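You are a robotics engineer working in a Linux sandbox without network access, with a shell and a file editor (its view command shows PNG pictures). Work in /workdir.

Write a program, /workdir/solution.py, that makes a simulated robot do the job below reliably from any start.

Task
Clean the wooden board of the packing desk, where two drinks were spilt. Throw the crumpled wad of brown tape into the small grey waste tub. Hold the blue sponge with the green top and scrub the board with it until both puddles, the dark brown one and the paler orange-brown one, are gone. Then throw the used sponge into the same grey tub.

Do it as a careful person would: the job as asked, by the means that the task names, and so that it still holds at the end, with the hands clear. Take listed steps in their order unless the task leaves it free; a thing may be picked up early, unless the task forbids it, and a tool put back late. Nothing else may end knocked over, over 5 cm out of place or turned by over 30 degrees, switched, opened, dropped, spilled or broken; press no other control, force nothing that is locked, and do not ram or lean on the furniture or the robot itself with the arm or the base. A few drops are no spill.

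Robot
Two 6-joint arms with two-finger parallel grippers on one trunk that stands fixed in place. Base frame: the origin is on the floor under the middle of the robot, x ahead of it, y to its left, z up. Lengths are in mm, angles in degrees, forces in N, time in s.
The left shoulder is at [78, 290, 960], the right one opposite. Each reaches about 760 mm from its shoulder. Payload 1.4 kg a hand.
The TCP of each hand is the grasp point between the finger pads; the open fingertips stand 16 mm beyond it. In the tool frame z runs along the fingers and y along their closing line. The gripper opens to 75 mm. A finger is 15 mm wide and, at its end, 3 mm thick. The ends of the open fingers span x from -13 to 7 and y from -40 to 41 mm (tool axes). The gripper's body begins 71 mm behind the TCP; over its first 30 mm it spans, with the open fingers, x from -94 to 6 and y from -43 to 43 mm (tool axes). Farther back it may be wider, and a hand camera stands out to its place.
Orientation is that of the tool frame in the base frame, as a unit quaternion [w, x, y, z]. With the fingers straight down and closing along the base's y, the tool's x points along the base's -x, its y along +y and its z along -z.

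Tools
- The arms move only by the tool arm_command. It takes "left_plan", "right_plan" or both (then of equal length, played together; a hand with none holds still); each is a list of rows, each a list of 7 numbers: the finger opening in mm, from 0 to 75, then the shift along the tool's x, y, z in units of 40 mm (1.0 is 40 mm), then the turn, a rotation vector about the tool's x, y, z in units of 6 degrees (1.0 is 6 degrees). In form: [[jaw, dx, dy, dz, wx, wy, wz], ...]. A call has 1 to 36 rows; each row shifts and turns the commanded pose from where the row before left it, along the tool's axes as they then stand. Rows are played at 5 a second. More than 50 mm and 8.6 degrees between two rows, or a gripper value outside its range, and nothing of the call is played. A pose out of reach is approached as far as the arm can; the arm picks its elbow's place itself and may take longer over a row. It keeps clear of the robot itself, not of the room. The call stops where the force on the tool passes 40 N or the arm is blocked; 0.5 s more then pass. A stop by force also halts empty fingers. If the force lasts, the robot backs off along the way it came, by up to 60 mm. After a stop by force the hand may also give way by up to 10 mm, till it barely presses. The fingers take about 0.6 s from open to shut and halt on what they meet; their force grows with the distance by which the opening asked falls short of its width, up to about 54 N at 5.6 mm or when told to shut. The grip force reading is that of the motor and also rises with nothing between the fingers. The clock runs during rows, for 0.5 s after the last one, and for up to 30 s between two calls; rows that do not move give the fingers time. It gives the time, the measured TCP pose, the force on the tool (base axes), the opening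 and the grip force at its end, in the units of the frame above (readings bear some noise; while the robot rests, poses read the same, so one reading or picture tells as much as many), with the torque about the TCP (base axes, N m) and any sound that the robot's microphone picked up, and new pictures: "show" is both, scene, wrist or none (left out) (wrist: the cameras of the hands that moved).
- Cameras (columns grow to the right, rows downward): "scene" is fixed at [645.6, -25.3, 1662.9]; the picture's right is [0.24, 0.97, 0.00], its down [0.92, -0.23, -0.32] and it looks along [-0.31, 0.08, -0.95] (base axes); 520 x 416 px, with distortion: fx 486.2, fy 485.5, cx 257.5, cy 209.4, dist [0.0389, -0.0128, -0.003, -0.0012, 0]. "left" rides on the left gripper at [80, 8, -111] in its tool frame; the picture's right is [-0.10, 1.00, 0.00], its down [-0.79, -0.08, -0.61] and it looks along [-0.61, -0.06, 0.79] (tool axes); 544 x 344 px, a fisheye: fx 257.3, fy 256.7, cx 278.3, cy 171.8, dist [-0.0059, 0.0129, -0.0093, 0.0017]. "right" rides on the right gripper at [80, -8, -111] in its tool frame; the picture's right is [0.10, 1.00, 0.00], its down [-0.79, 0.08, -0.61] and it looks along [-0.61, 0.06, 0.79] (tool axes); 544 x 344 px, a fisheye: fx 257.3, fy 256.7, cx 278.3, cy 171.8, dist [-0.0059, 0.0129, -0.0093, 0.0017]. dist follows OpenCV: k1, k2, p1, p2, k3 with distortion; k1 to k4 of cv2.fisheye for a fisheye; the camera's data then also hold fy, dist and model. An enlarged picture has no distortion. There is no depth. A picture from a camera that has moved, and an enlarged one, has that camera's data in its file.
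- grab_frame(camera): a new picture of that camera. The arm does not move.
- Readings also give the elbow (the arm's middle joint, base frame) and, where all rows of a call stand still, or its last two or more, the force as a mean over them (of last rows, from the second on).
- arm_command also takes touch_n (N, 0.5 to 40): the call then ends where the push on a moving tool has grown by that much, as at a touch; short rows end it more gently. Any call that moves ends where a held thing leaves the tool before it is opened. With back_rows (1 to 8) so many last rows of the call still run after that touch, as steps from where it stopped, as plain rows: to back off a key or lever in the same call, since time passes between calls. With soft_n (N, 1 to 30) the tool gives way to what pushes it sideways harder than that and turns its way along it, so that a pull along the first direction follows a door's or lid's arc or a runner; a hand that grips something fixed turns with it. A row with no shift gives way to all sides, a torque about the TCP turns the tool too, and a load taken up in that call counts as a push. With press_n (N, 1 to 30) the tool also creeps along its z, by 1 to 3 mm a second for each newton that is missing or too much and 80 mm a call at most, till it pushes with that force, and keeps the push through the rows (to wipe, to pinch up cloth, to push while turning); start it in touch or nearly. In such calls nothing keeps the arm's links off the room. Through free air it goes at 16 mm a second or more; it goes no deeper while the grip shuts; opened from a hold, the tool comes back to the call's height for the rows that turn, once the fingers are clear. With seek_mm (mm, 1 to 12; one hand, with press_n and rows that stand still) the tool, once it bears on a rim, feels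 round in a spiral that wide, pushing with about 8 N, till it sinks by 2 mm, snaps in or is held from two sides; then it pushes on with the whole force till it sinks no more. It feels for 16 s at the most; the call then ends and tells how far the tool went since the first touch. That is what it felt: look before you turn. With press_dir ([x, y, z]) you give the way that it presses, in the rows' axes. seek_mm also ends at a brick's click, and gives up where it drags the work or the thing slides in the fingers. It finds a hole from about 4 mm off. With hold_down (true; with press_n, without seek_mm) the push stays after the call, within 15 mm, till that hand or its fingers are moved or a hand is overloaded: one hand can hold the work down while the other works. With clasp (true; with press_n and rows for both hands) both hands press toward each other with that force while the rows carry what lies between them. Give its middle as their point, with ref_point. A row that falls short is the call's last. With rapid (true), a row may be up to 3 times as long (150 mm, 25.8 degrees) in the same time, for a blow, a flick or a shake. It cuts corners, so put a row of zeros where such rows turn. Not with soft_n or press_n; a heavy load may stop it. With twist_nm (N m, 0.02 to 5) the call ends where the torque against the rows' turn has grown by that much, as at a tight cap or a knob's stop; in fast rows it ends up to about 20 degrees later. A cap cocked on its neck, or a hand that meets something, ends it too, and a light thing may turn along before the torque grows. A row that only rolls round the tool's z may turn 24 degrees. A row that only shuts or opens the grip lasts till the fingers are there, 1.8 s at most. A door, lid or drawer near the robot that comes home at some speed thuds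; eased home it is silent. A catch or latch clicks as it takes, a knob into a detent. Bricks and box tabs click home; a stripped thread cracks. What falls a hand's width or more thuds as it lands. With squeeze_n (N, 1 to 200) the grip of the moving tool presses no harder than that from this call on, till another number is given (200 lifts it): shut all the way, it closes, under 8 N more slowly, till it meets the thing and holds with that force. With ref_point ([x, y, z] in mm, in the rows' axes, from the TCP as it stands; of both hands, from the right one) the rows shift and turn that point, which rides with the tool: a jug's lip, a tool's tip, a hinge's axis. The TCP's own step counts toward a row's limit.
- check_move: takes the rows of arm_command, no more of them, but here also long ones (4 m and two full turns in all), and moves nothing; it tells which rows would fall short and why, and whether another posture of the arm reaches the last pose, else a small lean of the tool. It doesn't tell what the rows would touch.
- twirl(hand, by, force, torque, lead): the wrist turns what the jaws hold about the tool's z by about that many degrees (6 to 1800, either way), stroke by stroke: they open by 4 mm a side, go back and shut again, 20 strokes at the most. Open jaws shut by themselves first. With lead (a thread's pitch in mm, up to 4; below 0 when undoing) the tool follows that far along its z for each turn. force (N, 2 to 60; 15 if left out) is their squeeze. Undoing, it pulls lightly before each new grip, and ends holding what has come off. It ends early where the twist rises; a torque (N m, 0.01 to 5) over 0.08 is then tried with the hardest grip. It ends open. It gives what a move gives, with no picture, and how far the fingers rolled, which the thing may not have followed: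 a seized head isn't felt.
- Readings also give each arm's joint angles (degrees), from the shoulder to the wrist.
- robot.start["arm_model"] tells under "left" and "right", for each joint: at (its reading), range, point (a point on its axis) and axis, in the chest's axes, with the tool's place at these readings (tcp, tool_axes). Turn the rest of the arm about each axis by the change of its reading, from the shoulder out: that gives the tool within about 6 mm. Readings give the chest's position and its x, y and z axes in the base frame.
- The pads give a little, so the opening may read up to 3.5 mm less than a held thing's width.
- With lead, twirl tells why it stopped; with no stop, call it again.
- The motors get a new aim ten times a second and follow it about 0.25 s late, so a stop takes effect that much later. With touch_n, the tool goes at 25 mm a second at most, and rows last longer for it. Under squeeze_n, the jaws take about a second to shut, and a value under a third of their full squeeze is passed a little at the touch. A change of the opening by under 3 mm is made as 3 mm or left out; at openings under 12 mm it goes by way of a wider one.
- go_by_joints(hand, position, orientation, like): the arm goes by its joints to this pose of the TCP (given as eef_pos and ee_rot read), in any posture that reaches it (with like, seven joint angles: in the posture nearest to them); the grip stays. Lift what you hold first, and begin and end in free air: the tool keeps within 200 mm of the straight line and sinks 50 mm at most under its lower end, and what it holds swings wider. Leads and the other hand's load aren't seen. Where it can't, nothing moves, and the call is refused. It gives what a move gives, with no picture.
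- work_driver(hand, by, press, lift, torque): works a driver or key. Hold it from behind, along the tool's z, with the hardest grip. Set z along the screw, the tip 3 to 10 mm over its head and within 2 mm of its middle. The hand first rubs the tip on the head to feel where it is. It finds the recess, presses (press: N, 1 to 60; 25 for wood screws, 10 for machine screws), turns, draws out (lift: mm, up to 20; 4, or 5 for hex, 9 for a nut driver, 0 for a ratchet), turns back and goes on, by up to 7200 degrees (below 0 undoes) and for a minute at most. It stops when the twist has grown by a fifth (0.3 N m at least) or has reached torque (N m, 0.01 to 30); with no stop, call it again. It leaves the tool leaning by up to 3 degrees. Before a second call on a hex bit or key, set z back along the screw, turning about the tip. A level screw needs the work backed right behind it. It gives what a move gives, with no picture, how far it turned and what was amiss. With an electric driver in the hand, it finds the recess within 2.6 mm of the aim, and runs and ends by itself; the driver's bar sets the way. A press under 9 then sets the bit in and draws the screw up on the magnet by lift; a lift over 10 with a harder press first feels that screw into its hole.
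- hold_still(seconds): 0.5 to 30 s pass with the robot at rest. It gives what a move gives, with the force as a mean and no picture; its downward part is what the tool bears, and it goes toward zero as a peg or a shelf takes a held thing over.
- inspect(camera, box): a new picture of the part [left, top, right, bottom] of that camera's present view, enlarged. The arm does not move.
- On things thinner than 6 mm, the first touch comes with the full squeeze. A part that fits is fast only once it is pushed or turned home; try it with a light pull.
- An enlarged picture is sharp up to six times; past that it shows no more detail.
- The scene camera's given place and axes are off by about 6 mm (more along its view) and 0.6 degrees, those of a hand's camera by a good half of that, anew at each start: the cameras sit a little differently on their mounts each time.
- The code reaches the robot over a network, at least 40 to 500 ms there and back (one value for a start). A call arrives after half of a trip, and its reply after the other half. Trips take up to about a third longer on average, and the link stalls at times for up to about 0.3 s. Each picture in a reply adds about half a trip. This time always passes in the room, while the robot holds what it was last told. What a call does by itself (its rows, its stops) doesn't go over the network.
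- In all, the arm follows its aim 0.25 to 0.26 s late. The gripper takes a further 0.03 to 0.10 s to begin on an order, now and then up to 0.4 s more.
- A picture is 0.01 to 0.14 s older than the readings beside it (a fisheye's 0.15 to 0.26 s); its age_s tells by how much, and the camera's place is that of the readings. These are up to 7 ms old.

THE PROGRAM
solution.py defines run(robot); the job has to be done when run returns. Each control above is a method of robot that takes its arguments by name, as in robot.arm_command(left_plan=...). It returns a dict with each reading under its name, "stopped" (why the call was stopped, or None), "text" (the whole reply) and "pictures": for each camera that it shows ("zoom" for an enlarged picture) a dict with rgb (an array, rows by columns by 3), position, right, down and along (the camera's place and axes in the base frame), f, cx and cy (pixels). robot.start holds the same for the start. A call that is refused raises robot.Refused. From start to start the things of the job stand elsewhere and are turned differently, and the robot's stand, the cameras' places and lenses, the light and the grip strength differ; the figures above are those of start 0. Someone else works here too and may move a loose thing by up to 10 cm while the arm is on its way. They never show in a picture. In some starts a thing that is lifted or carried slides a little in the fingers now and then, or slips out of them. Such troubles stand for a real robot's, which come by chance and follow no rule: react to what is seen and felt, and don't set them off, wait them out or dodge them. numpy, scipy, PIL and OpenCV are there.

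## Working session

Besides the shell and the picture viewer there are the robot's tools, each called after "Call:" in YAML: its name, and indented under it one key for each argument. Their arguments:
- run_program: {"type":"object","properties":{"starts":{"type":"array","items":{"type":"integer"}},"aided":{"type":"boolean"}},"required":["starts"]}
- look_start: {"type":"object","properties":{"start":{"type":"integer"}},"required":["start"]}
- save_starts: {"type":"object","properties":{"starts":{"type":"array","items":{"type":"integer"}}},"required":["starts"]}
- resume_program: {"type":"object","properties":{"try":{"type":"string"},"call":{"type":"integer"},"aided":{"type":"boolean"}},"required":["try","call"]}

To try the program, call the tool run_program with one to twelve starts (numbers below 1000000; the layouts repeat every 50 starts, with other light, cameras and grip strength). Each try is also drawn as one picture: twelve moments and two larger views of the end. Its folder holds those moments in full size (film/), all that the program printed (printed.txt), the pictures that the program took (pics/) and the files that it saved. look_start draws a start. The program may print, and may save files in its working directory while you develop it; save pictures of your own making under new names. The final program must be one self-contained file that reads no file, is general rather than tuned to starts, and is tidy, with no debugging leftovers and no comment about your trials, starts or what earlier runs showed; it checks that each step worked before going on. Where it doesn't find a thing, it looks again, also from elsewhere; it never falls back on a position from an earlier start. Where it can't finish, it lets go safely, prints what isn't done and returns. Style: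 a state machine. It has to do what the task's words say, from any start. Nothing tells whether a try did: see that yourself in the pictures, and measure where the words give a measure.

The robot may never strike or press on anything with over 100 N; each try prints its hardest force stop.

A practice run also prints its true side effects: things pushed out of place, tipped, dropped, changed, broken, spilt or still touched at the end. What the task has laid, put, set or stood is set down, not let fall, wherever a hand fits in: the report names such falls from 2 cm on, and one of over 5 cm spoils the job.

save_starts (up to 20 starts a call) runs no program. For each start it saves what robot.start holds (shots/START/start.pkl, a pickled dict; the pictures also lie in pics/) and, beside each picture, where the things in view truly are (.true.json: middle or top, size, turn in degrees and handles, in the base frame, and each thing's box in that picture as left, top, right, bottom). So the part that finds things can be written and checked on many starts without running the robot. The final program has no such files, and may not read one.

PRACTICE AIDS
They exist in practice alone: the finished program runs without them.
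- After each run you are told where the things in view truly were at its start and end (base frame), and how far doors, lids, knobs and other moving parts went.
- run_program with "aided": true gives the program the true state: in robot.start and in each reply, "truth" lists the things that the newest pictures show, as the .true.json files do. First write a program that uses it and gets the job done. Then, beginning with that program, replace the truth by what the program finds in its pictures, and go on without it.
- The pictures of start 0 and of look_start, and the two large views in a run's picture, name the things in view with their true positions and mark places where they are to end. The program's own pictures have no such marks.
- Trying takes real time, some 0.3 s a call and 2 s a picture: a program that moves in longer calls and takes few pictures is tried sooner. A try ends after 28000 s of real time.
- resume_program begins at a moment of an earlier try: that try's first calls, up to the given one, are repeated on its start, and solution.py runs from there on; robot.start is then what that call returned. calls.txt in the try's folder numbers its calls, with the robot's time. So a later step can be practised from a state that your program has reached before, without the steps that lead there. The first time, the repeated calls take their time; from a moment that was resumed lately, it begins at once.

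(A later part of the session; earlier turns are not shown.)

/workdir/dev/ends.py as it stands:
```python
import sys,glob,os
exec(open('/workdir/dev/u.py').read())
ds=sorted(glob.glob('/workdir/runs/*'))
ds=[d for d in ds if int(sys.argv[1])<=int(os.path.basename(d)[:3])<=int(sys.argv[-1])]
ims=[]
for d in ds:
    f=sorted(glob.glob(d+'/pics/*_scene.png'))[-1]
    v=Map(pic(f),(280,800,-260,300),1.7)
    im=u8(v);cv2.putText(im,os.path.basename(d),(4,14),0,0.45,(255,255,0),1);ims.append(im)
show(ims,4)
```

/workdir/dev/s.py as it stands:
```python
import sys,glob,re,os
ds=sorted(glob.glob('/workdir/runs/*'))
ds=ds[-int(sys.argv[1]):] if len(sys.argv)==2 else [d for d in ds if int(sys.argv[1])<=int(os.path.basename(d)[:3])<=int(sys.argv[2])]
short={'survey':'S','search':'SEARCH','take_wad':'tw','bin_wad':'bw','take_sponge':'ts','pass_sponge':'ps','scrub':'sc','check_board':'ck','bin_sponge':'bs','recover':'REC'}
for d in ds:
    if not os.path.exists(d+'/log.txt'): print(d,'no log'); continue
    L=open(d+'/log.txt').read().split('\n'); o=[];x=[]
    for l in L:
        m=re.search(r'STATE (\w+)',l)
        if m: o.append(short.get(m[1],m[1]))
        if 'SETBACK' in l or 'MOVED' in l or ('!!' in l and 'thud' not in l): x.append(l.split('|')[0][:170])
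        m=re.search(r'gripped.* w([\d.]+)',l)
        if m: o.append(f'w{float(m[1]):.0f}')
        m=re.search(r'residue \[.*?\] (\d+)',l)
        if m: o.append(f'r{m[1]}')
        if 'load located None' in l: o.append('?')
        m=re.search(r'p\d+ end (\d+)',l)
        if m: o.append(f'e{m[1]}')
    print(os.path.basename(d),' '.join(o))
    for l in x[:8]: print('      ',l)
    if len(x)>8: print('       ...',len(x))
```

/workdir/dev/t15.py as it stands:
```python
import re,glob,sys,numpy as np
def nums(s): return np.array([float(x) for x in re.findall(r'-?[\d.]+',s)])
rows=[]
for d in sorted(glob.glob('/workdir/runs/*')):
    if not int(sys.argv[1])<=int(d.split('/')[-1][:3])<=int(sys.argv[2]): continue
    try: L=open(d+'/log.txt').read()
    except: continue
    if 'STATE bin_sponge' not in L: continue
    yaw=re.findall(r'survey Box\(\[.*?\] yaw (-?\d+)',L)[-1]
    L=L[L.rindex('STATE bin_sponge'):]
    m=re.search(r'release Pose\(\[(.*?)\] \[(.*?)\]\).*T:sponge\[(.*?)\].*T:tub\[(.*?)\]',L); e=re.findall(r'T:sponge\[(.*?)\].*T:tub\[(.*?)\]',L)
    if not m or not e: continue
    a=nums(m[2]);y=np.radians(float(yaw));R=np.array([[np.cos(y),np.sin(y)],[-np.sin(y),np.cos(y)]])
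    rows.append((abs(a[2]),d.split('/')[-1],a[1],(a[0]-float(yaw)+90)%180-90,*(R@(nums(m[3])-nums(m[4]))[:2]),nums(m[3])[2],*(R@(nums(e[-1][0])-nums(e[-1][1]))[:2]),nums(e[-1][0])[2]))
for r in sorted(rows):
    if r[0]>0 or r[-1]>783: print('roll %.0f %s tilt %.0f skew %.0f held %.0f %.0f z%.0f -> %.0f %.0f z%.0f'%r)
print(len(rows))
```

Call:
run_program:
  starts: [104,105,106,107,108,109,110,111,112,113,114,115]
  aided: true

```text
start 104: the program ran to its end; ended at 281 s after 140 calls; force stops 0; side effects: none; picture: runs/039_start104/film.png
truly, at the start (base frame, mm): tape wad middle [581.0, -93.0, 760.0], turned -143.0 degrees; desk waste tub middle [658.0, 36.0, 780.0], turned 45.0 degrees; sponge middle [535.0, 200.0, 766.0]; near dust flap of the y-series carton middle [383.0, 419.0, 867.0], turned to 142.0 degrees (shut 0.0, open 150.0); y-series carton tuck flap middle [507.0, 452.0, 957.0], turned to 18.0 degrees (shut 4.0, open 90.0)
truly, at the end (base frame, mm): tape wad middle [641.0, 21.0, 765.0], turned -141.0 degrees; desk waste tub middle [658.0, 36.0, 780.0], turned 45.0 degrees; sponge middle [659.0, 50.0, 782.0]; near dust flap of the y-series carton middle [383.0, 419.0, 867.0], turned to 142.0 degrees (shut 0.0, open 150.0); y-series carton tuck flap middle [507.0, 452.0, 957.0], turned to 18.0 degrees (shut 4.0, open 90.0); y-series carton lid middle [508.0, 451.0, 904.0], turned to 100.0 degrees (shut 0.0, open 175.0); tuck-top y-series carton middle [466.0, 495.0, 801.0], turned -47.0 degrees; lot k pouch middle [563.0, 385.0, 772.0]; lot k pouch middle [562.0, 384.0, 763.0]; lot k pouch middle [561.0, 382.0, 754.0]
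truly, parts that move: near dust flap of the y-series carton turns from 0 (shut) to 150 (open) degrees: 142 at the start, 142 to 142 on the way, 142 at the end; y-series carton tuck flap turns from 4 (shut) to 90 (open) degrees: 18 at the start, 18 to 18 on the way, 18 at the end; y-series carton lid turns from 0 (shut) to 175 (open) degrees: 100 at the start, 100 to 100 on the way, 100 at the end; far dust flap of the y-series carton turns from 0 (shut) to 150 (open) degrees: 142 at the start, 142 to 142 on the way, 142 at the end; contact bar turns from 0 (shut) to 110 (open) degrees: 110 at the start, 110 to 110 on the way, 110 at the end; tester switch turns from -12 (shut) to 12 (open) degrees: -12 at the start, -12 to -12 on the way, -12 at the end; test key slides from 0 (shut) to 2 (open) mm: -0 at the start, -0 to -0 on the way, -0 at the end
Done.

start 105: the program ran to its end; ended at 285 s after 123 calls; force stops 0; side effects: none; picture: runs/039_start105/film.png
truly, at the start (base frame, mm): tape wad middle [475.0, -103.0, 760.0], turned -40.0 degrees; desk waste tub middle [570.0, -20.0, 780.0], turned -45.0 degrees; sponge middle [404.0, 152.0, 766.0]; near dust flap of the y-series carton middle [277.0, 383.0, 867.0], turned to 142.0 degrees (shut 0.0, open 150.0); y-series carton tuck flap middle [401.0, 417.0, 957.0], turned to 18.0 degrees (shut 4.0, open 90.0); y-series carton lid middle [402.0, 415.0, 904.0], turned to 100.0 degrees (shut 0.0, open 175.0); lot k pouch middle [458.0, 350.0, 772.0]; lot k pouch middle [457.0, 349.0, 763.0]; lot k pouch middle [455.0, 347.0, 754.0]; protective film middle [561.0, 243.0, 756.0], its own corners [[481.0, 204.0, 756.0], [533.0, 158.0, 756.0], [636.0, 277.0, 756.0], [584.0, 323.0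, 756.0]], 100% lying open; filmed phone screen middle [559.0, 240.0, 754.0], turned -41.0 degrees; bare phone screen middle [620.0, 175.0, 754.0], turned -48.0 degrees
truly, at the end (base frame, mm): desk waste tub middle [577.0, -5.0, 780.0], turned -43.0 degrees; sponge middle [572.0, -7.0, 780.0]; y-series carton tuck flap middle [401.0, 417.0, 957.0], turned to 18.0 degrees (shut 4.0, open 90.0); near dust flap of the y-series carton middle [277.0, 383.0, 867.0], turned to 142.0 degrees (shut 0.0, open 150.0); y-series carton lid middle [402.0, 415.0, 904.0], turned to 100.0 degrees (shut 0.0, open 175.0); far dust flap of the y-series carton middle [443.0, 537.0, 867.0], turned to 142.0 degrees (shut 0.0, open 150.0); tuck-top y-series carton middle [361.0, 460.0, 801.0], turned -47.0 degrees; lot k pouch middle [458.0, 350.0, 772.0]; lot k pouch middle [457.0, 349.0, 763.0]; ink pad middle [212.0, 523.0, 756.0], turned -45.0 degrees; rubber stamp middle [276.0, 587.0, 789.0], turned -45.0 degrees; lot k pouch middle [455.0, 347.0, 754.0]; batch card middle [361.0, 672.0, 750.0], turned -45.0 degrees; protective film middle [561.0, 243.0, 756.0], its own corners [[481.0, 204.0, 756.0], [533.0, 158.0, 756.0], [636.0, 277.0, 756.0], [584.0, 323.0, 756.0]], 100% lying open; filmed phone screen middle [559.0, 240.0, 754.0], turned -41.0 degrees; kitchen scale tare button middle [629.0, 494.0, 769.0], slid to -0.0 (shut 0.0, open 2.0)
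truly, parts that move: near dust flap of the y-series carton turns from 0 (shut) to 150 (open) degrees: 142 at the start, 142 to 142 on the way, 142 at the end; y-series carton tuck flap turns from 4 (shut) to 90 (open) degrees: 18 at the start, 18 to 18 on the way, 18 at the end; y-series carton lid turns from 0 (shut) to 175 (open) degrees: 100 at the start, 100 to 100 on the way, 100 at the end; far dust flap of the y-series carton turns from 0 (shut) to 150 (open) degrees: 142 at the start, 142 to 142 on the way, 142 at the end; contact bar turns from 0 (shut) to 110 (open) degrees: 110 at the start, 110 to 110 on the way, 110 at the end; kitchen scale tare button slides from 0 (shut) to 2 (open) mm: -0 at the start, -0 to -0 on the way, -0 at the end
Done.

start 106: the program ran to its end; ended at 245 s after 107 calls; force stops 0; side effects: none; picture: runs/039_start106/film.png
truly, at the start (base frame, mm): tape wad middle [554.0, -141.0, 760.0], turned -9.0 degrees; desk waste tub middle [652.0, -3.0, 780.0], turned 46.0 degrees; sponge middle [452.0, 213.0, 766.0]; near dust flap of the y-series carton middle [348.0, 383.0, 867.0], turned to 142.0 degrees (shut 0.0, open 150.0); y-series carton tuck flap middle [471.0, 417.0, 957.0], turned to 18.0 degrees (shut 4.0, open 90.0); y-series carton lid middle [472.0, 416.0, 904.0], turned to 100.0 degrees (shut 0.0, open 175.0); lot k pouch middle [528.0, 350.0, 772.0]; lot k pouch middle [527.0, 349.0, 763.0]; lot k pouch middle [526.0, 347.0, 754.0]
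truly, at the end (base frame, mm): tape wad middle [702.0, -4.0, 765.0], turned -29.0 degrees; desk waste tub middle [652.0, -3.0, 780.0], turned 46.0 degrees; sponge middle [650.0, -1.0, 780.0]; near dust flap of the y-series carton middle [348.0, 383.0, 867.0], turned to 142.0 degrees (shut 0.0, open 150.0); y-series carton tuck flap middle [471.0, 417.0, 957.0], turned to 18.0 degrees (shut 4.0, open 90.0); y-series carton lid middle [472.0, 416.0, 904.0], turned to 100.0 degrees (shut 0.0, open 175.0); tuck-top y-series carton middle [431.0, 460.0, 801.0], turned -47.0 degrees; ink pad middle [283.0, 523.0, 756.0], turned -45.0 degrees; far dust flap of the y-series carton middle [513.0, 538.0, 867.0], turned to 142.0 degrees (shut 0.0, open 150.0); rubber stamp middle [346.0, 587.0, 789.0], turned -45.0 degrees; lot k pouch middle [528.0, 350.0, 772.0]; lot k pouch middle [527.0, 349.0, 763.0]; lot k pouch middle [526.0, 347.0, 754.0]; batch card middle [431.0, 672.0, 750.0], turned -45.0 degrees
truly, parts that move: near dust flap of the y-series carton turns from 0 (shut) to 150 (open) degrees: 142 at the start, 142 to 142 on the way, 142 at the end; y-series carton tuck flap turns from 4 (shut) to 90 (open) degrees: 18 at the start, 18 to 18 on the way, 18 at the end; y-series carton lid turns from 0 (shut) to 175 (open) degrees: 100 at the start, 100 to 100 on the way, 100 at the end; far dust flap of the y-series carton turns from 0 (shut) to 150 (open) degrees: 142 at the start, 142 to 142 on the way, 142 at the end; contact bar turns from 0 (shut) to 110 (open) degrees: 110 at the start, 110 to 110 on the way, 110 at the end
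Done.

start 107: the program ran to its end; ended at 292 s after 133 calls; force stops 0; side effects: none; picture: runs/039_start107/film.png
truly, at the start (base frame, mm): tape wad middle [419.0, -34.0, 760.0], turned -156.0 degrees; desk waste tub middle [543.0, 45.0, 780.0], turned 132.0 degrees; sponge middle [387.0, 218.0, 766.0]; near dust flap of the y-series carton middle [277.0, 454.0, 867.0], turned to 142.0 degrees (shut 0.0, open 150.0); y-series carton tuck flap middle [400.0, 488.0, 957.0], turned to 18.0 degrees (shut 4.0, open 90.0); y-series carton lid middle [402.0, 486.0, 904.0], turned to 100.0 degrees (shut 0.0, open 175.0); lot k pouch middle [457.0, 420.0, 772.0]; lot k pouch middle [456.0, 420.0, 763.0]; lot k pouch middle [455.0, 418.0, 754.0]; protective film middle [561.0, 314.0, 756.0], its own corners [[481.0, 275.0, 756.0], [533.0, 229.0, 756.0], [636.0, 348.0, 756.0], [584.0, 394.0, 756.0]], 100% lying open; filmed phone screen middle [558.0, 311.0, 754.0], turned -41.0 degrees; tuck-top y-series carton middle [360.0, 530.0, 801.0], turned -47.0 degrees; bare phone screen middle [620.0, 246.0, 754.0], turned -48.0 degrees; silicone work mat middle [633.0, 251.0, 751.0], turned -44.0 degrees
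truly, at the end (base frame, mm): tape wad middle [534.0, 65.0, 765.0], turned -155.0 degrees; desk waste tub middle [542.0, 47.0, 780.0], turned 131.0 degrees; sponge middle [553.0, 48.0, 782.0]; y-series carton tuck flap middle [400.0, 488.0, 957.0], turned to 18.0 degrees (shut 4.0, open 90.0); near dust flap of the y-series carton middle [277.0, 454.0, 867.0], turned to 142.0 degrees (shut 0.0, open 150.0); y-series carton lid middle [402.0, 486.0, 904.0], turned to 100.0 degrees (shut 0.0, open 175.0); tuck-top y-series carton middle [360.0, 530.0, 801.0], turned -47.0 degrees; far dust flap of the y-series carton middle [442.0, 608.0, 867.0], turned to 142.0 degrees (shut 0.0, open 150.0); lot k pouch middle [457.0, 420.0, 772.0]; lot k pouch middle [456.0, 420.0, 763.0]; lot k pouch middle [455.0, 418.0, 754.0]; ink pad middle [212.0, 594.0, 756.0], turned -45.0 degrees; rubber stamp middle [276.0, 658.0, 789.0], turned -45.0 degrees; protective film middle [561.0, 314.0, 756.0], its own corners [[481.0, 275.0, 756.0], [533.0, 229.0, 756.0], [636.0, 348.0, 756.0], [584.0, 394.0, 756.0]], 100% lying open; filmed phone screen middle [558.0, 311.0, 754.0], turned -41.0 degrees
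truly, parts that move: near dust flap of the y-series carton turns from 0 (shut) to 150 (open) degrees: 142 at the start, 142 to 142 on the way, 142 at the end; y-series carton tuck flap turns from 4 (shut) to 90 (open) degrees: 18 at the start, 18 to 18 on the way, 18 at the end; y-series carton lid turns from 0 (shut) to 175 (open) degrees: 100 at the start, 100 to 100 on the way, 100 at the end; far dust flap of the y-series carton turns from 0 (shut) to 150 (open) degrees: 142 at the start, 142 to 142 on the way, 142 at the end; tester switch turns from -12 (shut) to 12 (open) degrees: -12 at the start, -12 to -12 on the way, -12 at the end; contact bar turns from 0 (shut) to 110 (open) degrees: 110 at the start, 110 to 110 on the way, 110 at the end
Done.

start 108: the program ran to its end; ended at 363 s after 176 calls; force stops 0; side effects: none; picture: runs/039_start108/film.png
truly, at the start (base frame, mm): tape wad middle [504.0, 59.0, 760.0], turned -141.0 degrees; desk waste tub middle [622.0, 71.0, 780.0], turned 45.0 degrees; sponge middle [456.0, 263.0, 766.0]; near dust flap of the y-series carton middle [348.0, 454.0, 867.0], turned to 142.0 degrees (shut 0.0, open 150.0); y-series carton tuck flap middle [471.0, 488.0, 957.0], turned to 18.0 degrees (shut 4.0, open 90.0); y-series carton lid middle [472.0, 486.0, 904.0], turned to 100.0 degrees (shut 0.0, open 175.0); lot k pouch middle [528.0, 420.0, 772.0]; lot k pouch middle [527.0, 420.0, 763.0]; lot k pouch middle [525.0, 418.0, 754.0]; protective film middle [632.0, 314.0, 756.0], its own corners [[551.0, 275.0, 756.0], [604.0, 229.0, 756.0], [707.0, 348.0, 756.0], [655.0, 394.0, 756.0]], 100% lying open; filmed phone screen middle [629.0, 311.0, 754.0], turned -41.0 degrees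; tuck-top y-series carton middle [431.0, 531.0, 801.0], turned -47.0 degrees
truly, at the end (base frame, mm): tape wad middle [606.0, 56.0, 765.0], turned -149.0 degrees; desk waste tub middle [622.0, 71.0, 780.0], turned 45.0 degrees; sponge middle [627.0, 82.0, 782.0]; near dust flap of the y-series carton middle [348.0, 454.0, 867.0], turned to 142.0 degrees (shut 0.0, open 150.0); y-series carton tuck flap middle [471.0, 488.0, 957.0], turned to 18.0 degrees (shut 4.0, open 90.0); y-series carton lid middle [472.0, 486.0, 904.0], turned to 100.0 degrees (shut 0.0, open 175.0); tuck-top y-series carton middle [431.0, 531.0, 801.0], turned -47.0 degrees; lot k pouch middle [528.0, 420.0, 772.0]; lot k pouch middle [527.0, 420.0, 763.0]; lot k pouch middle [525.0, 418.0, 754.0]; protective film middle [632.0, 314.0, 756.0], its own corners [[551.0, 275.0, 756.0], [604.0, 229.0, 756.0], [707.0, 348.0, 756.0], [655.0, 394.0, 756.0]], 100% lying open; filmed phone screen middle [629.0, 311.0, 754.0], turned -41.0 degrees
truly, parts that move: near dust flap of the y-series carton turns from 0 (shut) to 150 (open) degrees: 142 at the start, 142 to 142 on the way, 142 at the end; y-series carton tuck flap turns from 4 (shut) to 90 (open) degrees: 18 at the start, 18 to 18 on the way, 18 at the end; y-series carton lid turns from 0 (shut) to 175 (open) degrees: 100 at the start, 100 to 100 on the way, 100 at the end; far dust flap of the y-series carton turns from 0 (shut) to 150 (open) degrees: 142 at the start, 142 to 142 on the way, 142 at the end; tester switch turns from -12 (shut) to 12 (open) degrees: -12 at the start, -12 to -12 on the way, -12 at the end; test key slides from 0 (shut) to 2 (open) mm: -0 at the start, -0 to -0 on the way, -0 at the end; contact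 bar turns from 0 (shut) to 110 (open) degrees: 110 at the start, 110 to 110 on the way, 110 at the end
Done.

start 109: the program ran to its end; ended at 305 s after 141 calls; force stops 0; side effects: none; picture: runs/039_start109/film.png
truly, at the start (base frame, mm): tape wad middle [587.0, -118.0, 760.0], turned -159.0 degrees; desk waste tub middle [621.0, 27.0, 780.0], turned -52.0 degrees; sponge middle [562.0, 154.0, 766.0]; near dust flap of the y-series carton middle [383.0, 419.0, 867.0], turned to 142.0 degrees (shut 0.0, open 150.0); y-series carton tuck flap middle [507.0, 452.0, 957.0], turned to 18.0 degrees (shut 4.0, open 90.0); y-series carton lid middle [508.0, 451.0, 904.0], turned to 100.0 degrees (shut 0.0, open 175.0); lot k pouch middle [563.0, 385.0, 772.0]; lot k pouch middle [562.0, 384.0, 763.0]; lot k pouch middle [561.0, 382.0, 754.0]
truly, at the end (base frame, mm): tape wad middle [599.0, 52.0, 765.0], turned -137.0 degrees; desk waste tub middle [621.0, 27.0, 780.0], turned -52.0 degrees; sponge middle [621.0, 20.0, 777.0]; near dust flap of the y-series carton middle [383.0, 419.0, 867.0], turned to 142.0 degrees (shut 0.0, open 150.0); y-series carton lid middle [508.0, 451.0, 904.0], turned to 100.0 degrees (shut 0.0, open 175.0); tuck-top y-series carton middle [466.0, 495.0, 801.0], turned -47.0 degrees; lot k pouch middle [563.0, 385.0, 772.0]; lot k pouch middle [562.0, 384.0, 763.0]; lot k pouch middle [561.0, 382.0, 754.0]
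truly, parts that move: near dust flap of the y-series carton turns from 0 (shut) to 150 (open) degrees: 142 at the start, 142 to 142 on the way, 142 at the end; y-series carton tuck flap turns from 4 (shut) to 90 (open) degrees: 18 at the start, 18 to 18 on the way, 18 at the end; y-series carton lid turns from 0 (shut) to 175 (open) degrees: 100 at the start, 100 to 100 on the way, 100 at the end; far dust flap of the y-series carton turns from 0 (shut) to 150 (open) degrees: 142 at the start, 142 to 142 on the way, 142 at the end; contact bar turns from 0 (shut) to 110 (open) degrees: 110 at the start, 110 to 110 on the way, 110 at the end; tester switch turns from -12 (shut) to 12 (open) degrees: -12 at the start, -12 to -12 on the way, -12 at the end; test key slides from 0 (shut) to 2 (open) mm: -0 at the start, -0 to -0 on the way, -0 at the end
Done.

start 110: the program ran to its end; ended at 304 s after 147 calls; force stops 0; side effects: none; picture: runs/039_start110/film.png
truly, at the start (base frame, mm): tape wad middle [471.0, -29.0, 760.0], turned -146.0 degrees; desk waste tub middle [542.0, 55.0, 780.0], turned 51.0 degrees; sponge middle [462.0, 187.0, 766.0]; near dust flap of the y-series carton middle [277.0, 454.0, 867.0], turned to 142.0 degrees (shut 0.0, open 150.0); y-series carton tuck flap middle [400.0, 488.0, 957.0], turned to 18.0 degrees (shut 4.0, open 90.0); y-series carton lid middle [402.0, 486.0, 904.0], turned to 100.0 degrees (shut 0.0, open 175.0); lot k pouch middle [457.0, 420.0, 772.0]; lot k pouch middle [456.0, 420.0, 763.0]; lot k pouch middle [455.0, 418.0, 754.0]; protective film middle [561.0, 314.0, 756.0], its own corners [[481.0, 275.0, 756.0], [533.0, 229.0, 756.0], [636.0, 348.0, 756.0], [584.0, 394.0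, 756.0]], 100% lying open; filmed phone screen middle [558.0, 311.0, 754.0], turned -41.0 degrees; tuck-top y-series carton middle [360.0, 530.0, 801.0], turned -47.0 degrees; bare phone screen middle [620.0, 246.0, 754.0], turned -48.0 degrees; silicone work mat middle [633.0, 251.0, 751.0], turned -44.0 degrees; far dust flap of the y-series carton middle [442.0, 608.0, 867.0], turned to 142.0 degrees (shut 0.0, open 150.0); lot h pouch middle [699.0, 179.0, 756.0]
truly, at the end (base frame, mm): tape wad middle [527.0, 51.0, 764.0], turned -133.0 degrees; desk waste tub middle [541.0, 68.0, 780.0], turned 58.0 degrees; sponge middle [552.0, 94.0, 786.0]; tuck-top y-series carton middle [360.0, 530.0, 801.0], turned -47.0 degrees; lot k pouch middle [457.0, 420.0, 772.0]; lot k pouch middle [456.0, 420.0, 763.0]; lot k pouch middle [455.0, 418.0, 754.0]; protective film middle [561.0, 314.0, 756.0], its own corners [[481.0, 275.0, 756.0], [533.0, 229.0, 756.0], [636.0, 348.0, 756.0], [584.0, 394.0, 756.0]], 100% lying open; filmed phone screen middle [558.0, 311.0, 754.0], turned -41.0 degrees; bare phone screen middle [620.0, 246.0, 754.0], turned -48.0 degrees
truly, parts that move: near dust flap of the y-series carton turns from 0 (shut) to 150 (open) degrees: 142 at the start, 142 to 142 on the way, 142 at the end; y-series carton tuck flap turns from 4 (shut) to 90 (open) degrees: 18 at the start, 18 to 18 on the way, 18 at the end; y-series carton lid turns from 0 (shut) to 175 (open) degrees: 100 at the start, 100 to 100 on the way, 100 at the end; far dust flap of the y-series carton turns from 0 (shut) to 150 (open) degrees: 142 at the start, 142 to 142 on the way, 142 at the end; contact bar turns from 0 (shut) to 110 (open) degrees: 110 at the start,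 110 to 110 on the way, 110 at the end; tester switch turns from -12 (shut) to 12 (open) degrees: -12 at the start, -12 to -12 on the way, -12 at the end; test key slides from 0 (shut) to 2 (open) mm: -0 at the start, -0 to -0 on the way, -0 at the end
Done.

start 111: the program ran to its end; ended at 369 s after 171 calls; force stops 0; side effects: none; picture: runs/039_start111/film.png
truly, at the start (base frame, mm): tape wad middle [512.0, -11.0, 760.0], turned 101.0 degrees; desk waste tub middle [595.0, 90.0, 780.0], turned -55.0 degrees; sponge middle [504.0, 210.0, 766.0]; near dust flap of the y-series carton middle [348.0, 454.0, 867.0], turned to 142.0 degrees (shut 0.0, open 150.0); y-series carton tuck flap middle [471.0, 487.0, 957.0], turned to 18.0 degrees (shut 4.0, open 90.0); y-series carton lid middle [473.0, 486.0, 904.0], turned to 100.0 degrees (shut 0.0, open 175.0); lot k pouch middle [528.0, 420.0, 772.0]; lot k pouch middle [527.0, 420.0, 763.0]; lot k pouch middle [526.0, 417.0, 754.0]; tuck-top y-series carton middle [431.0, 530.0, 801.0], turned -47.0 degrees
truly, at the end (base frame, mm): tape wad middle [604.0, 141.0, 762.0], turned 46.0 degrees; desk waste tub middle [594.0, 91.0, 780.0], turned -56.0 degrees; sponge middle [596.0, 90.0, 778.0]; near dust flap of the y-series carton middle [348.0, 454.0, 867.0], turned to 142.0 degrees (shut 0.0, open 150.0); y-series carton tuck flap middle [471.0, 487.0, 957.0], turned to 18.0 degrees (shut 4.0, open 90.0); y-series carton lid middle [473.0, 486.0, 904.0], turned to 100.0 degrees (shut 0.0, open 175.0); tuck-top y-series carton middle [431.0, 530.0, 801.0], turned -47.0 degrees; ink pad middle [283.0, 594.0, 756.0], turned -45.0 degrees; lot k pouch middle [528.0, 420.0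, 772.0]; far dust flap of the y-series carton middle [513.0, 608.0, 867.0], turned to 142.0 degrees (shut 0.0, open 150.0); lot k pouch middle [527.0, 420.0, 763.0]; lot k pouch middle [526.0, 417.0, 754.0]; rubber stamp middle [346.0, 658.0, 789.0], turned -45.0 degrees; protective film middle [632.0, 313.0, 756.0], its own corners [[552.0, 274.0, 756.0], [604.0, 229.0, 756.0], [707.0, 348.0, 756.0], [655.0, 393.0, 756.0]], 100% lying open; filmed phone screen middle [629.0, 311.0, 754.0], turned -41.0 degrees
truly, parts that move: near dust flap of the y-series carton turns from 0 (shut) to 150 (open) degrees: 142 at the start, 142 to 142 on the way, 142 at the end; y-series carton tuck flap turns from 4 (shut) to 90 (open) degrees: 18 at the start, 18 to 18 on the way, 18 at the end; y-series carton lid turns from 0 (shut) to 175 (open) degrees: 100 at the start, 100 to 100 on the way, 100 at the end; far dust flap of the y-series carton turns from 0 (shut) to 150 (open) degrees: 142 at the start, 142 to 142 on the way, 142 at the end; contact bar turns from 0 (shut) to 110 (open) degrees: 110 at the start, 110 to 110 on the way, 110 at the end; tester switch turns from -12 (shut) to 12 (open) degrees: -12 at the start, -12 to -12 on the way, -12 at the end
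Done.

start 112: the program ran to its end; ended at 237 s after 120 calls; force stops 0; side effects: none; picture: runs/039_start112/film.png
truly, at the start (base frame, mm): tape wad middle [481.0, -75.0, 760.0], turned -119.0 degrees; desk waste tub middle [623.0, 21.0, 780.0], turned -131.0 degrees; sponge middle [447.0, 191.0, 766.0]; near dust flap of the y-series carton middle [313.0, 419.0, 867.0], turned to 142.0 degrees (shut 0.0, open 150.0); y-series carton tuck flap middle [436.0, 452.0, 957.0], turned to 18.0 degrees (shut 4.0, open 90.0); y-series carton lid middle [437.0, 451.0, 904.0], turned to 100.0 degrees (shut 0.0, open 175.0); lot k pouch middle [493.0, 385.0, 772.0]; lot k pouch middle [492.0, 384.0, 763.0]; lot k pouch middle [490.0, 382.0, 754.0]; protective film middle [597.0, 278.0, 756.0], its own corners [[516.0, 239.0, 756.0], [568.0, 194.0, 756.0], [672.0, 313.0, 756.0], [620.0, 358.0, 756.0]], 100% lying open; filmed phone screen middle [594.0, 276.0, 754.0], turned -41.0 degrees; tuck-top y-series carton middle [396.0, 495.0, 801.0], turned -47.0 degrees; bare phone screen middle [655.0, 210.0, 754.0], turned -48.0 degrees; silicone work mat middle [668.0, 216.0, 751.0], turned -44.0 degrees
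truly, at the end (base frame, mm): tape wad middle [643.0, 32.0, 764.0], turned -121.0 degrees; desk waste tub middle [623.0, 20.0, 780.0], turned -131.0 degrees; sponge middle [624.0, 12.0, 778.0]; near dust flap of the y-series carton middle [313.0, 419.0, 867.0], turned to 142.0 degrees (shut 0.0, open 150.0); y-series carton tuck flap middle [436.0, 452.0, 957.0], turned to 18.0 degrees (shut 4.0, open 90.0); y-series carton lid middle [437.0, 451.0, 904.0], turned to 100.0 degrees (shut 0.0, open 175.0); tuck-top y-series carton middle [396.0, 495.0, 801.0], turned -47.0 degrees; far dust flap of the y-series carton middle [478.0, 573.0, 867.0], turned to 142.0 degrees (shut 0.0, open 150.0); lot k pouch middle [493.0, 385.0, 772.0]; ink pad middle [247.0, 559.0, 756.0], turned -45.0 degrees; lot k pouch middle [492.0, 384.0, 763.0]; lot k pouch middle [490.0, 382.0, 754.0]; rubber stamp middle [311.0, 622.0, 789.0], turned -45.0 degrees; protective film middle [597.0, 278.0, 756.0], its own corners [[516.0, 239.0, 756.0], [568.0, 194.0, 756.0], [672.0, 313.0, 756.0], [620.0, 358.0, 756.0]], 100% lying open; filmed phone screen middle [594.0, 276.0, 754.0], turned -41.0 degrees; batch card middle [396.0, 707.0, 750.0], turned -45.0 degrees
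truly, parts that move: near dust flap of the y-series carton turns from 0 (shut) to 150 (open) degrees: 142 at the start, 142 to 142 on the way, 142 at the end; y-series carton tuck flap turns from 4 (shut) to 90 (open) degrees: 18 at the start, 18 to 18 on the way, 18 at the end; y-series carton lid turns from 0 (shut) to 175 (open) degrees: 100 at the start, 100 to 100 on the way, 100 at the end; far dust flap of the y-series carton turns from 0 (shut) to 150 (open) degrees: 142 at the start, 142 to 142 on the way, 142 at the end; contact bar turns from 0 (shut) to 110 (open) degrees: 110 at the start, 110 to 110 on the way, 110 at the end; tester switch turns from -12 (shut) to 12 (open) degrees: -12 at the start, -12 to -12 on the way, -12 at the end
Done.

start 113: the program ran to its end; ended at 359 s after 158 calls; force stops 0; side effects: none; picture: runs/039_start113/film.png
truly, at the start (base frame, mm): tape wad middle [463.0, -49.0, 760.0], turned -165.0 degrees; desk waste tub middle [565.0, 59.0, 780.0], turned 129.0 degrees; sponge middle [346.0, 208.0, 766.0]; near dust flap of the y-series carton middle [277.0, 454.0, 867.0], turned to 142.0 degrees (shut 0.0, open 150.0); y-series carton tuck flap middle [401.0, 487.0, 957.0], turned to 18.0 degrees (shut 4.0, open 90.0); y-series carton lid middle [402.0, 486.0, 904.0], turned to 100.0 degrees (shut 0.0, open 175.0); protective film middle [561.0, 313.0, 756.0], its own corners [[481.0, 274.0, 756.0], [533.0, 229.0, 756.0], [636.0, 348.0, 756.0], [584.0, 393.0, 756.0]], 100% lying open; filmed phone screen middle [559.0, 311.0, 754.0], turned -41.0 degrees; lot k pouch middle [458.0, 420.0, 772.0]; lot k pouch middle [457.0, 420.0, 763.0]; lot k pouch middle [455.0, 417.0, 754.0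]; bare phone screen middle [620.0, 245.0, 754.0], turned -48.0 degrees; silicone work mat middle [633.0, 251.0, 751.0], turned -44.0 degrees
truly, at the end (base frame, mm): desk waste tub middle [565.0, 59.0, 780.0], turned 129.0 degrees; sponge middle [569.0, 57.0, 781.0]; y-series carton tuck flap middle [401.0, 487.0, 957.0], turned to 18.0 degrees (shut 4.0, open 90.0); near dust flap of the y-series carton middle [277.0, 454.0, 867.0], turned to 142.0 degrees (shut 0.0, open 150.0); y-series carton lid middle [402.0, 486.0, 904.0], turned to 100.0 degrees (shut 0.0, open 175.0); tuck-top y-series carton middle [361.0, 530.0, 801.0], turned -47.0 degrees; lot k pouch middle [458.0, 420.0, 772.0]; lot k pouch middle [457.0, 420.0, 763.0]; lot k pouch middle [455.0, 417.0, 754.0]; ink pad middle [212.0, 594.0, 756.0], turned -45.0 degrees; rubber stamp middle [276.0, 658.0, 789.0], turned -45.0 degrees; protective film middle [561.0, 313.0, 756.0], its own corners [[481.0, 274.0, 756.0], [533.0, 229.0, 756.0], [636.0, 348.0, 756.0], [584.0, 393.0, 756.0]], 100% lying open; filmed phone screen middle [559.0, 311.0, 754.0], turned -41.0 degrees; bare phone screen middle [620.0, 245.0, 754.0], turned -48.0 degrees
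truly, parts that move: near dust flap of the y-series carton turns from 0 (shut) to 150 (open) degrees: 142 at the start, 142 to 142 on the way, 142 at the end; y-series carton tuck flap turns from 4 (shut) to 90 (open) degrees: 18 at the start, 18 to 18 on the way, 18 at the end; y-series carton lid turns from 0 (shut) to 175 (open) degrees: 100 at the start, 100 to 100 on the way, 100 at the end; far dust flap of the y-series carton turns from 0 (shut) to 150 (open) degrees: 142 at the start, 142 to 142 on the way, 142 at the end; contact bar turns from 0 (shut) to 110 (open) degrees: 110 at the start, 110 to 110 on the way, 110 at the end; tester switch turns from -12 (shut) to 12 (open) degrees: -12 at the start, -12 to -12 on the way, -12 at the end; test key slides from 0 (shut) to 2 (open) mm: -0 at the start, -0 to -0 on the way, -0 at the end
Done.

start 114: the program ran to its end; ended at 278 s after 142 calls; force stops 0; side effects: none; picture: runs/039_start114/film.png
truly, at the start (base frame, mm): tape wad middle [466.0, -29.0, 760.0], turned 66.0 degrees; desk waste tub middle [622.0, 28.0, 780.0], turned 43.0 degrees; sponge middle [482.0, 142.0, 766.0]; near dust flap of the y-series carton middle [313.0, 419.0, 867.0], turned to 142.0 degrees (shut 0.0, open 150.0); y-series carton tuck flap middle [436.0, 452.0, 957.0], turned to 18.0 degrees (shut 4.0, open 90.0); y-series carton lid middle [437.0, 451.0, 904.0], turned to 100.0 degrees (shut 0.0, open 175.0); lot k pouch middle [493.0, 385.0, 772.0]; lot k pouch middle [492.0, 384.0, 763.0]; lot k pouch middle [490.0, 382.0, 754.0]; protective film middle [597.0, 278.0, 756.0], its own corners [[516.0, 239.0, 756.0], [568.0, 194.0, 756.0], [672.0, 313.0, 756.0], [620.0, 358.0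, 756.0]], 100% lying open; filmed phone screen middle [594.0, 276.0, 754.0], turned -41.0 degrees; tuck-top y-series carton middle [396.0, 495.0, 801.0], turned -47.0 degrees; bare phone screen middle [655.0, 210.0, 754.0], turned -48.0 degrees; silicone work mat middle [668.0, 216.0, 751.0], turned -44.0 degrees
truly, at the end (base frame, mm): tape wad middle [658.0, 23.0, 765.0], turned -11.0 degrees; desk waste tub middle [622.0, 28.0, 780.0], turned 43.0 degrees; sponge middle [615.0, 35.0, 782.0]; near dust flap of the y-series carton middle [313.0, 419.0, 867.0], turned to 142.0 degrees (shut 0.0, open 150.0); y-series carton lid middle [437.0, 451.0, 904.0], turned to 100.0 degrees (shut 0.0, open 175.0); tuck-top y-series carton middle [396.0, 495.0, 801.0], turned -47.0 degrees; lot k pouch middle [493.0, 385.0, 772.0]; lot k pouch middle [492.0, 384.0, 763.0]; lot k pouch middle [490.0, 382.0, 754.0]; protective film middle [597.0, 278.0, 756.0], its own corners [[516.0, 239.0, 756.0], [568.0, 194.0, 756.0], [672.0, 313.0, 756.0], [620.0, 358.0, 756.0]], 100% lying open; filmed phone screen middle [594.0, 276.0, 754.0], turned -41.0 degrees
truly, parts that move: near dust flap of the y-series carton turns from 0 (shut) to 150 (open) degrees: 142 at the start, 142 to 142 on the way, 142 at the end; y-series carton tuck flap turns from 4 (shut) to 90 (open) degrees: 18 at the start, 18 to 18 on the way, 18 at the end; y-series carton lid turns from 0 (shut) to 175 (open) degrees: 100 at the start, 100 to 100 on the way, 100 at the end; far dust flap of the y-series carton turns from 0 (shut) to 150 (open) degrees: 142 at the start, 142 to 142 on the way, 142 at the end; contact bar turns from 0 (shut) to 110 (open) degrees: 110 at the start, 110 to 110 on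 the way, 110 at the end; tester switch turns from -12 (shut) to 12 (open) degrees: -12 at the start, -12 to -12 on the way, -12 at the end; test key slides from 0 (shut) to 2 (open) mm: -0 at the start, -0 to -0 on the way, -0 at the end
Done.

start 115: the program ran to its end; ended at 264 s after 139 calls; force stops 0; side effects: none; picture: runs/039_start115/film.png
truly, at the start (base frame, mm): tape wad middle [500.0, -118.0, 760.0], turned -80.0 degrees; desk waste tub middle [532.0, 18.0, 780.0], turned 129.0 degrees; sponge middle [370.0, 162.0, 766.0]; near dust flap of the y-series carton middle [277.0, 383.0, 867.0], turned to 142.0 degrees (shut 0.0, open 150.0); y-series carton tuck flap middle [400.0, 417.0, 957.0], turned to 18.0 degrees (shut 4.0, open 90.0); y-series carton lid middle [402.0, 416.0, 904.0], turned to 100.0 degrees (shut 0.0, open 175.0); lot k pouch middle [457.0, 350.0, 772.0]; lot k pouch middle [456.0, 349.0, 763.0]; lot k pouch middle [455.0, 347.0, 754.0]; protective film middle [561.0, 243.0, 756.0], its own corners [[481.0, 204.0, 756.0], [533.0, 158.0, 756.0], [636.0, 277.0, 756.0], [584.0, 323.0, 756.0]], 100% lying open; filmed phone screen middle [559.0, 241.0, 754.0], turned -41.0 degrees; tuck-top y-series carton middle [360.0, 460.0, 801.0], turned -47.0 degrees; bare phone screen middle [620.0, 175.0, 754.0], turned -48.0 degrees; silicone work mat middle [633.0, 181.0, 751.0], turned -44.0 degrees; far dust flap of the y-series carton middle [442.0, 538.0, 867.0], turned to 142.0 degrees (shut 0.0, open 150.0)
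truly, at the end (base frame, mm): tape wad middle [546.0, 46.0, 764.0], turned 167.0 degrees; desk waste tub middle [532.0, 18.0, 780.0], turned 129.0 degrees; sponge middle [533.0, 10.0, 779.0]; y-series carton tuck flap middle [400.0, 417.0, 957.0], turned to 18.0 degrees (shut 4.0, open 90.0); near dust flap of the y-series carton middle [277.0, 383.0, 867.0], turned to 142.0 degrees (shut 0.0, open 150.0); y-series carton lid middle [402.0, 416.0, 904.0], turned to 100.0 degrees (shut 0.0, open 175.0); tuck-top y-series carton middle [360.0, 460.0, 801.0], turned -47.0 degrees; far dust flap of the y-series carton middle [442.0, 538.0, 867.0], turned to 142.0 degrees (shut 0.0, open 150.0); lot k pouch middle [457.0, 350.0, 772.0]; lot k pouch middle [456.0, 349.0, 763.0]; ink pad middle [212.0, 523.0, 756.0], turned -45.0 degrees; lot k pouch middle [455.0, 347.0, 754.0]; protective film middle [561.0, 243.0, 756.0], its own corners [[481.0, 204.0, 756.0], [533.0, 158.0, 756.0], [636.0, 277.0, 756.0], [584.0, 323.0, 756.0]], 100% lying open; filmed phone screen middle [559.0, 241.0, 754.0], turned -41.0 degrees; kitchen scale tare button middle [628.0, 495.0, 769.0], slid to -0.0 (shut 0.0, open 2.0)
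truly, parts that move: near dust flap of the y-series carton turns from 0 (shut) to 150 (open) degrees: 142 at the start, 142 to 142 on the way, 142 at the end; y-series carton tuck flap turns from 4 (shut) to 90 (open) degrees: 18 at the start, 18 to 18 on the way, 18 at the end; y-series carton lid turns from 0 (shut) to 175 (open) degrees: 100 at the start, 100 to 100 on the way, 100 at the end; far dust flap of the y-series carton turns from 0 (shut) to 150 (open) degrees: 142 at the start, 142 to 142 on the way, 142 at the end; contact bar turns from 0 (shut) to 110 (open) degrees: 110 at the start, 110 to 110 on the way, 110 at the end; kitchen scale tare button slides from 0 (shut) to 2 (open) mm: -0 at the start, -0 to -0 on the way, -0 at the end; tester switch turns from -12 (shut) to 12 (open) degrees: -12 at the start, -12 to -12 on the way, -12 at the end; test key slides from 0 (shut) to 2 (open) mm: -0 at the start, -0 to -0 on the way, -0 at the end
Done.
```

```bash
cd /workdir/dev; python3 s.py 39 39 | cut -c1-230; python3 ends.py 39; python3 t15.py 38 39; grep -e 'STATE bin_sponge' -A12 ../runs/039_start110/log.txt | cut -c1-250 | head -14
```

```text
039_start104 S tw w26 bw S ts ps w34 S ts w33 sc sc ck r0 r0 bs S e0 e0
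039_start105 S tw w25 bw S ts w32 sc sc ck r0 r0 bs bs S e0 e0
       #105 t251 p27 TUB MOVED 
039_start106 S tw w25 bw S ts w32 sc sc ck r0 r0 bs S e0 e0
039_start107 S tw w25 bw S ts w31 sc sc ck r0 r272 sc ck r0 r0 bs S e0 e0
039_start108 S tw w25 bw S ts ps w34 S ts w30 sc sc ck r0 r240 sc ck r0 r0 bs S e0 e0
039_start109 S tw w25 bw S ts ps w31 S ts w32 sc sc ck r0 r0 bs S e0 e0
039_start110 S tw w25 bw S ts ps w34 S ts w33 sc sc ck r0 r0 bs bs S e0 e0
       #130 t273 p31 TUB MOVED 
039_start111 S tw w24 bw S ts ps w35 S ts w31 sc sc ck r0 r142 sc ck r0 r0 bs S e0 e0
039_start112 S tw w26 bw S ts w32 sc sc ck r0 r0 bs S e0 e0
039_start113 S tw w25 bw S ts ps w34 S ts w33 sc sc ck r120 r0 sc ck r0 r0 bs S e0 e0
039_start114 S tw w25 bw S ts ps w34 S ts w34 sc sc ck r0 r0 bs S e0 e0
039_start115 S tw w25 bw S ts ps w33 S ts w33 sc sc ck r0 r0 bs S e0 e0
roll 12 038_start101 tilt 54 skew 3 held -3 4 z859 -> 11 13 z786
roll 12 038_start84 tilt 46 skew 8 held -2 -2 z841 -> 0 0 z778
roll 12 038_start88 tilt 46 skew 7 held -1 -5 z836 -> -2 -11 z781
roll 12 038_start89 tilt 46 skew 7 held 1 -1 z849 -> -11 1 z779
roll 24 039_start110 tilt 46 skew 1 held -6 -0 z855 -> -4 28 z786
roll 24 039_start112 tilt 54 skew 5 held -4 -3 z851 -> 6 -5 z778
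roll 36 038_start85 tilt 46 skew 3 held -0 -1 z854 -> 2 1 z780
roll 36 038_start86 tilt 62 skew 8 held -2 -3 z862 -> 4 -2 z780
roll 36 039_start106 tilt 46 skew 1 held -1 -3 z851 -> -3 0 z780
roll 36 039_start108 tilt 55 skew 9 held -1 2 z858 -> -4 11 z782
roll 36 039_start114 tilt 46 skew -1 held -5 -2 z852 -> -10 -1 z782
roll 48 039_start104 tilt 47 skew -1 held 3 -3 z855 -> -9 10 z782
24
#127 t267 p30 STATE bin_sponge 
#127 t267 p30 drop Pose([518.3  66.1 874. ] [-36.6  46.2  24. ]) |r [421.3 186.1 881.1] [53.3 46.4  0.1] w28.6 F[-4.9 -7.5 -0.4] T:sponge[434. 188. 852.]
#130 t273 p31 TUB MOVED |r [519.3  67.8 879.7] [-36.2  46.   24.6] w28.8 F[-1.   0.   0.9] T:wad[529.  53. 764.] T:sponge[535.  58. 856.] T:tub[545.  67. 780.]
#135 t281 p33 STATE bin_sponge 
#135 t281 p33 drop Pose([517.3  76.1 874. ] [-30.7  46.2  24. ]) |r [420.5 185.5 881.2] [53.4 46.5 -0.1] w28.6 F[-5.5 -8.4 -0.6] T:sponge[434. 187. 852.]
#139 t288 p35 load located [-0.   0.9] [-17.1  10.8  12.6] |r [518.   77.8 879.2] [-30.2  46.2  24.6] w28.6 F[-0.6  1.1  1.4] T:wad[525.  51. 764.] T:sponge[535.  69. 855.] T:tub[540.  66. 780.]
#139 t288 p35 release Pose([517.3  77.  874. ] [-30.7  46.2  24. ]) |r [518.   77.8 879.2] [-30.2  46.2  24.6] w28.6 F[-0.6  1.1  1.4] T:wad[525.  51. 764.] T:sponge[535.  69. 855.] T:tub[540.  66. 780.]
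#142 t298 p35 let go |r [517.   72.9 911.6] [-30.6  46.   22.9] w0.0 F[ 1.2  1.5 -1.4] T:wad[527.  51. 764.] T:sponge[552.  94. 786.] T:tub[541.  68. 780.]
#142 t298 p35 STATE survey 
#145 t302 p37 in tub True True |r [ 270.2 -440.5  999.8] [-30.5  12.2  -0.2] w0.0 F[-1.9  2.8 -3.8]
#145 t302 p37 survey Box([540.1  68.1] yaw -32 foot 750.0) None None <[358.6  88.4] [583.5 -93.9]> |r [ 270.2 -440.5  999.8] [-30.5  12.2  -0.2] w0.0 F[-1.9  2.8 -3.8]
#146 t302 p38 end 0 |r [ 270.2 -440.5  999.8] [-30.5  12.2  -0.2] w0.0 F[-1.9  2.8 -3.8] T:wad[527.  51. 764.] T:sponge[552.  94. 786.] T:tub[541.  68. 780.]
#147 t302 p39 end 0 |r [ 270.2 -440.5  999.8] [-30.5  12.2  -0.2] w0.0 F[-1.9  2.8 -3.8] T:wad[527.  51. 764.] T:sponge[552.  94. 786.] T:tub[541.  68. 780.]
```

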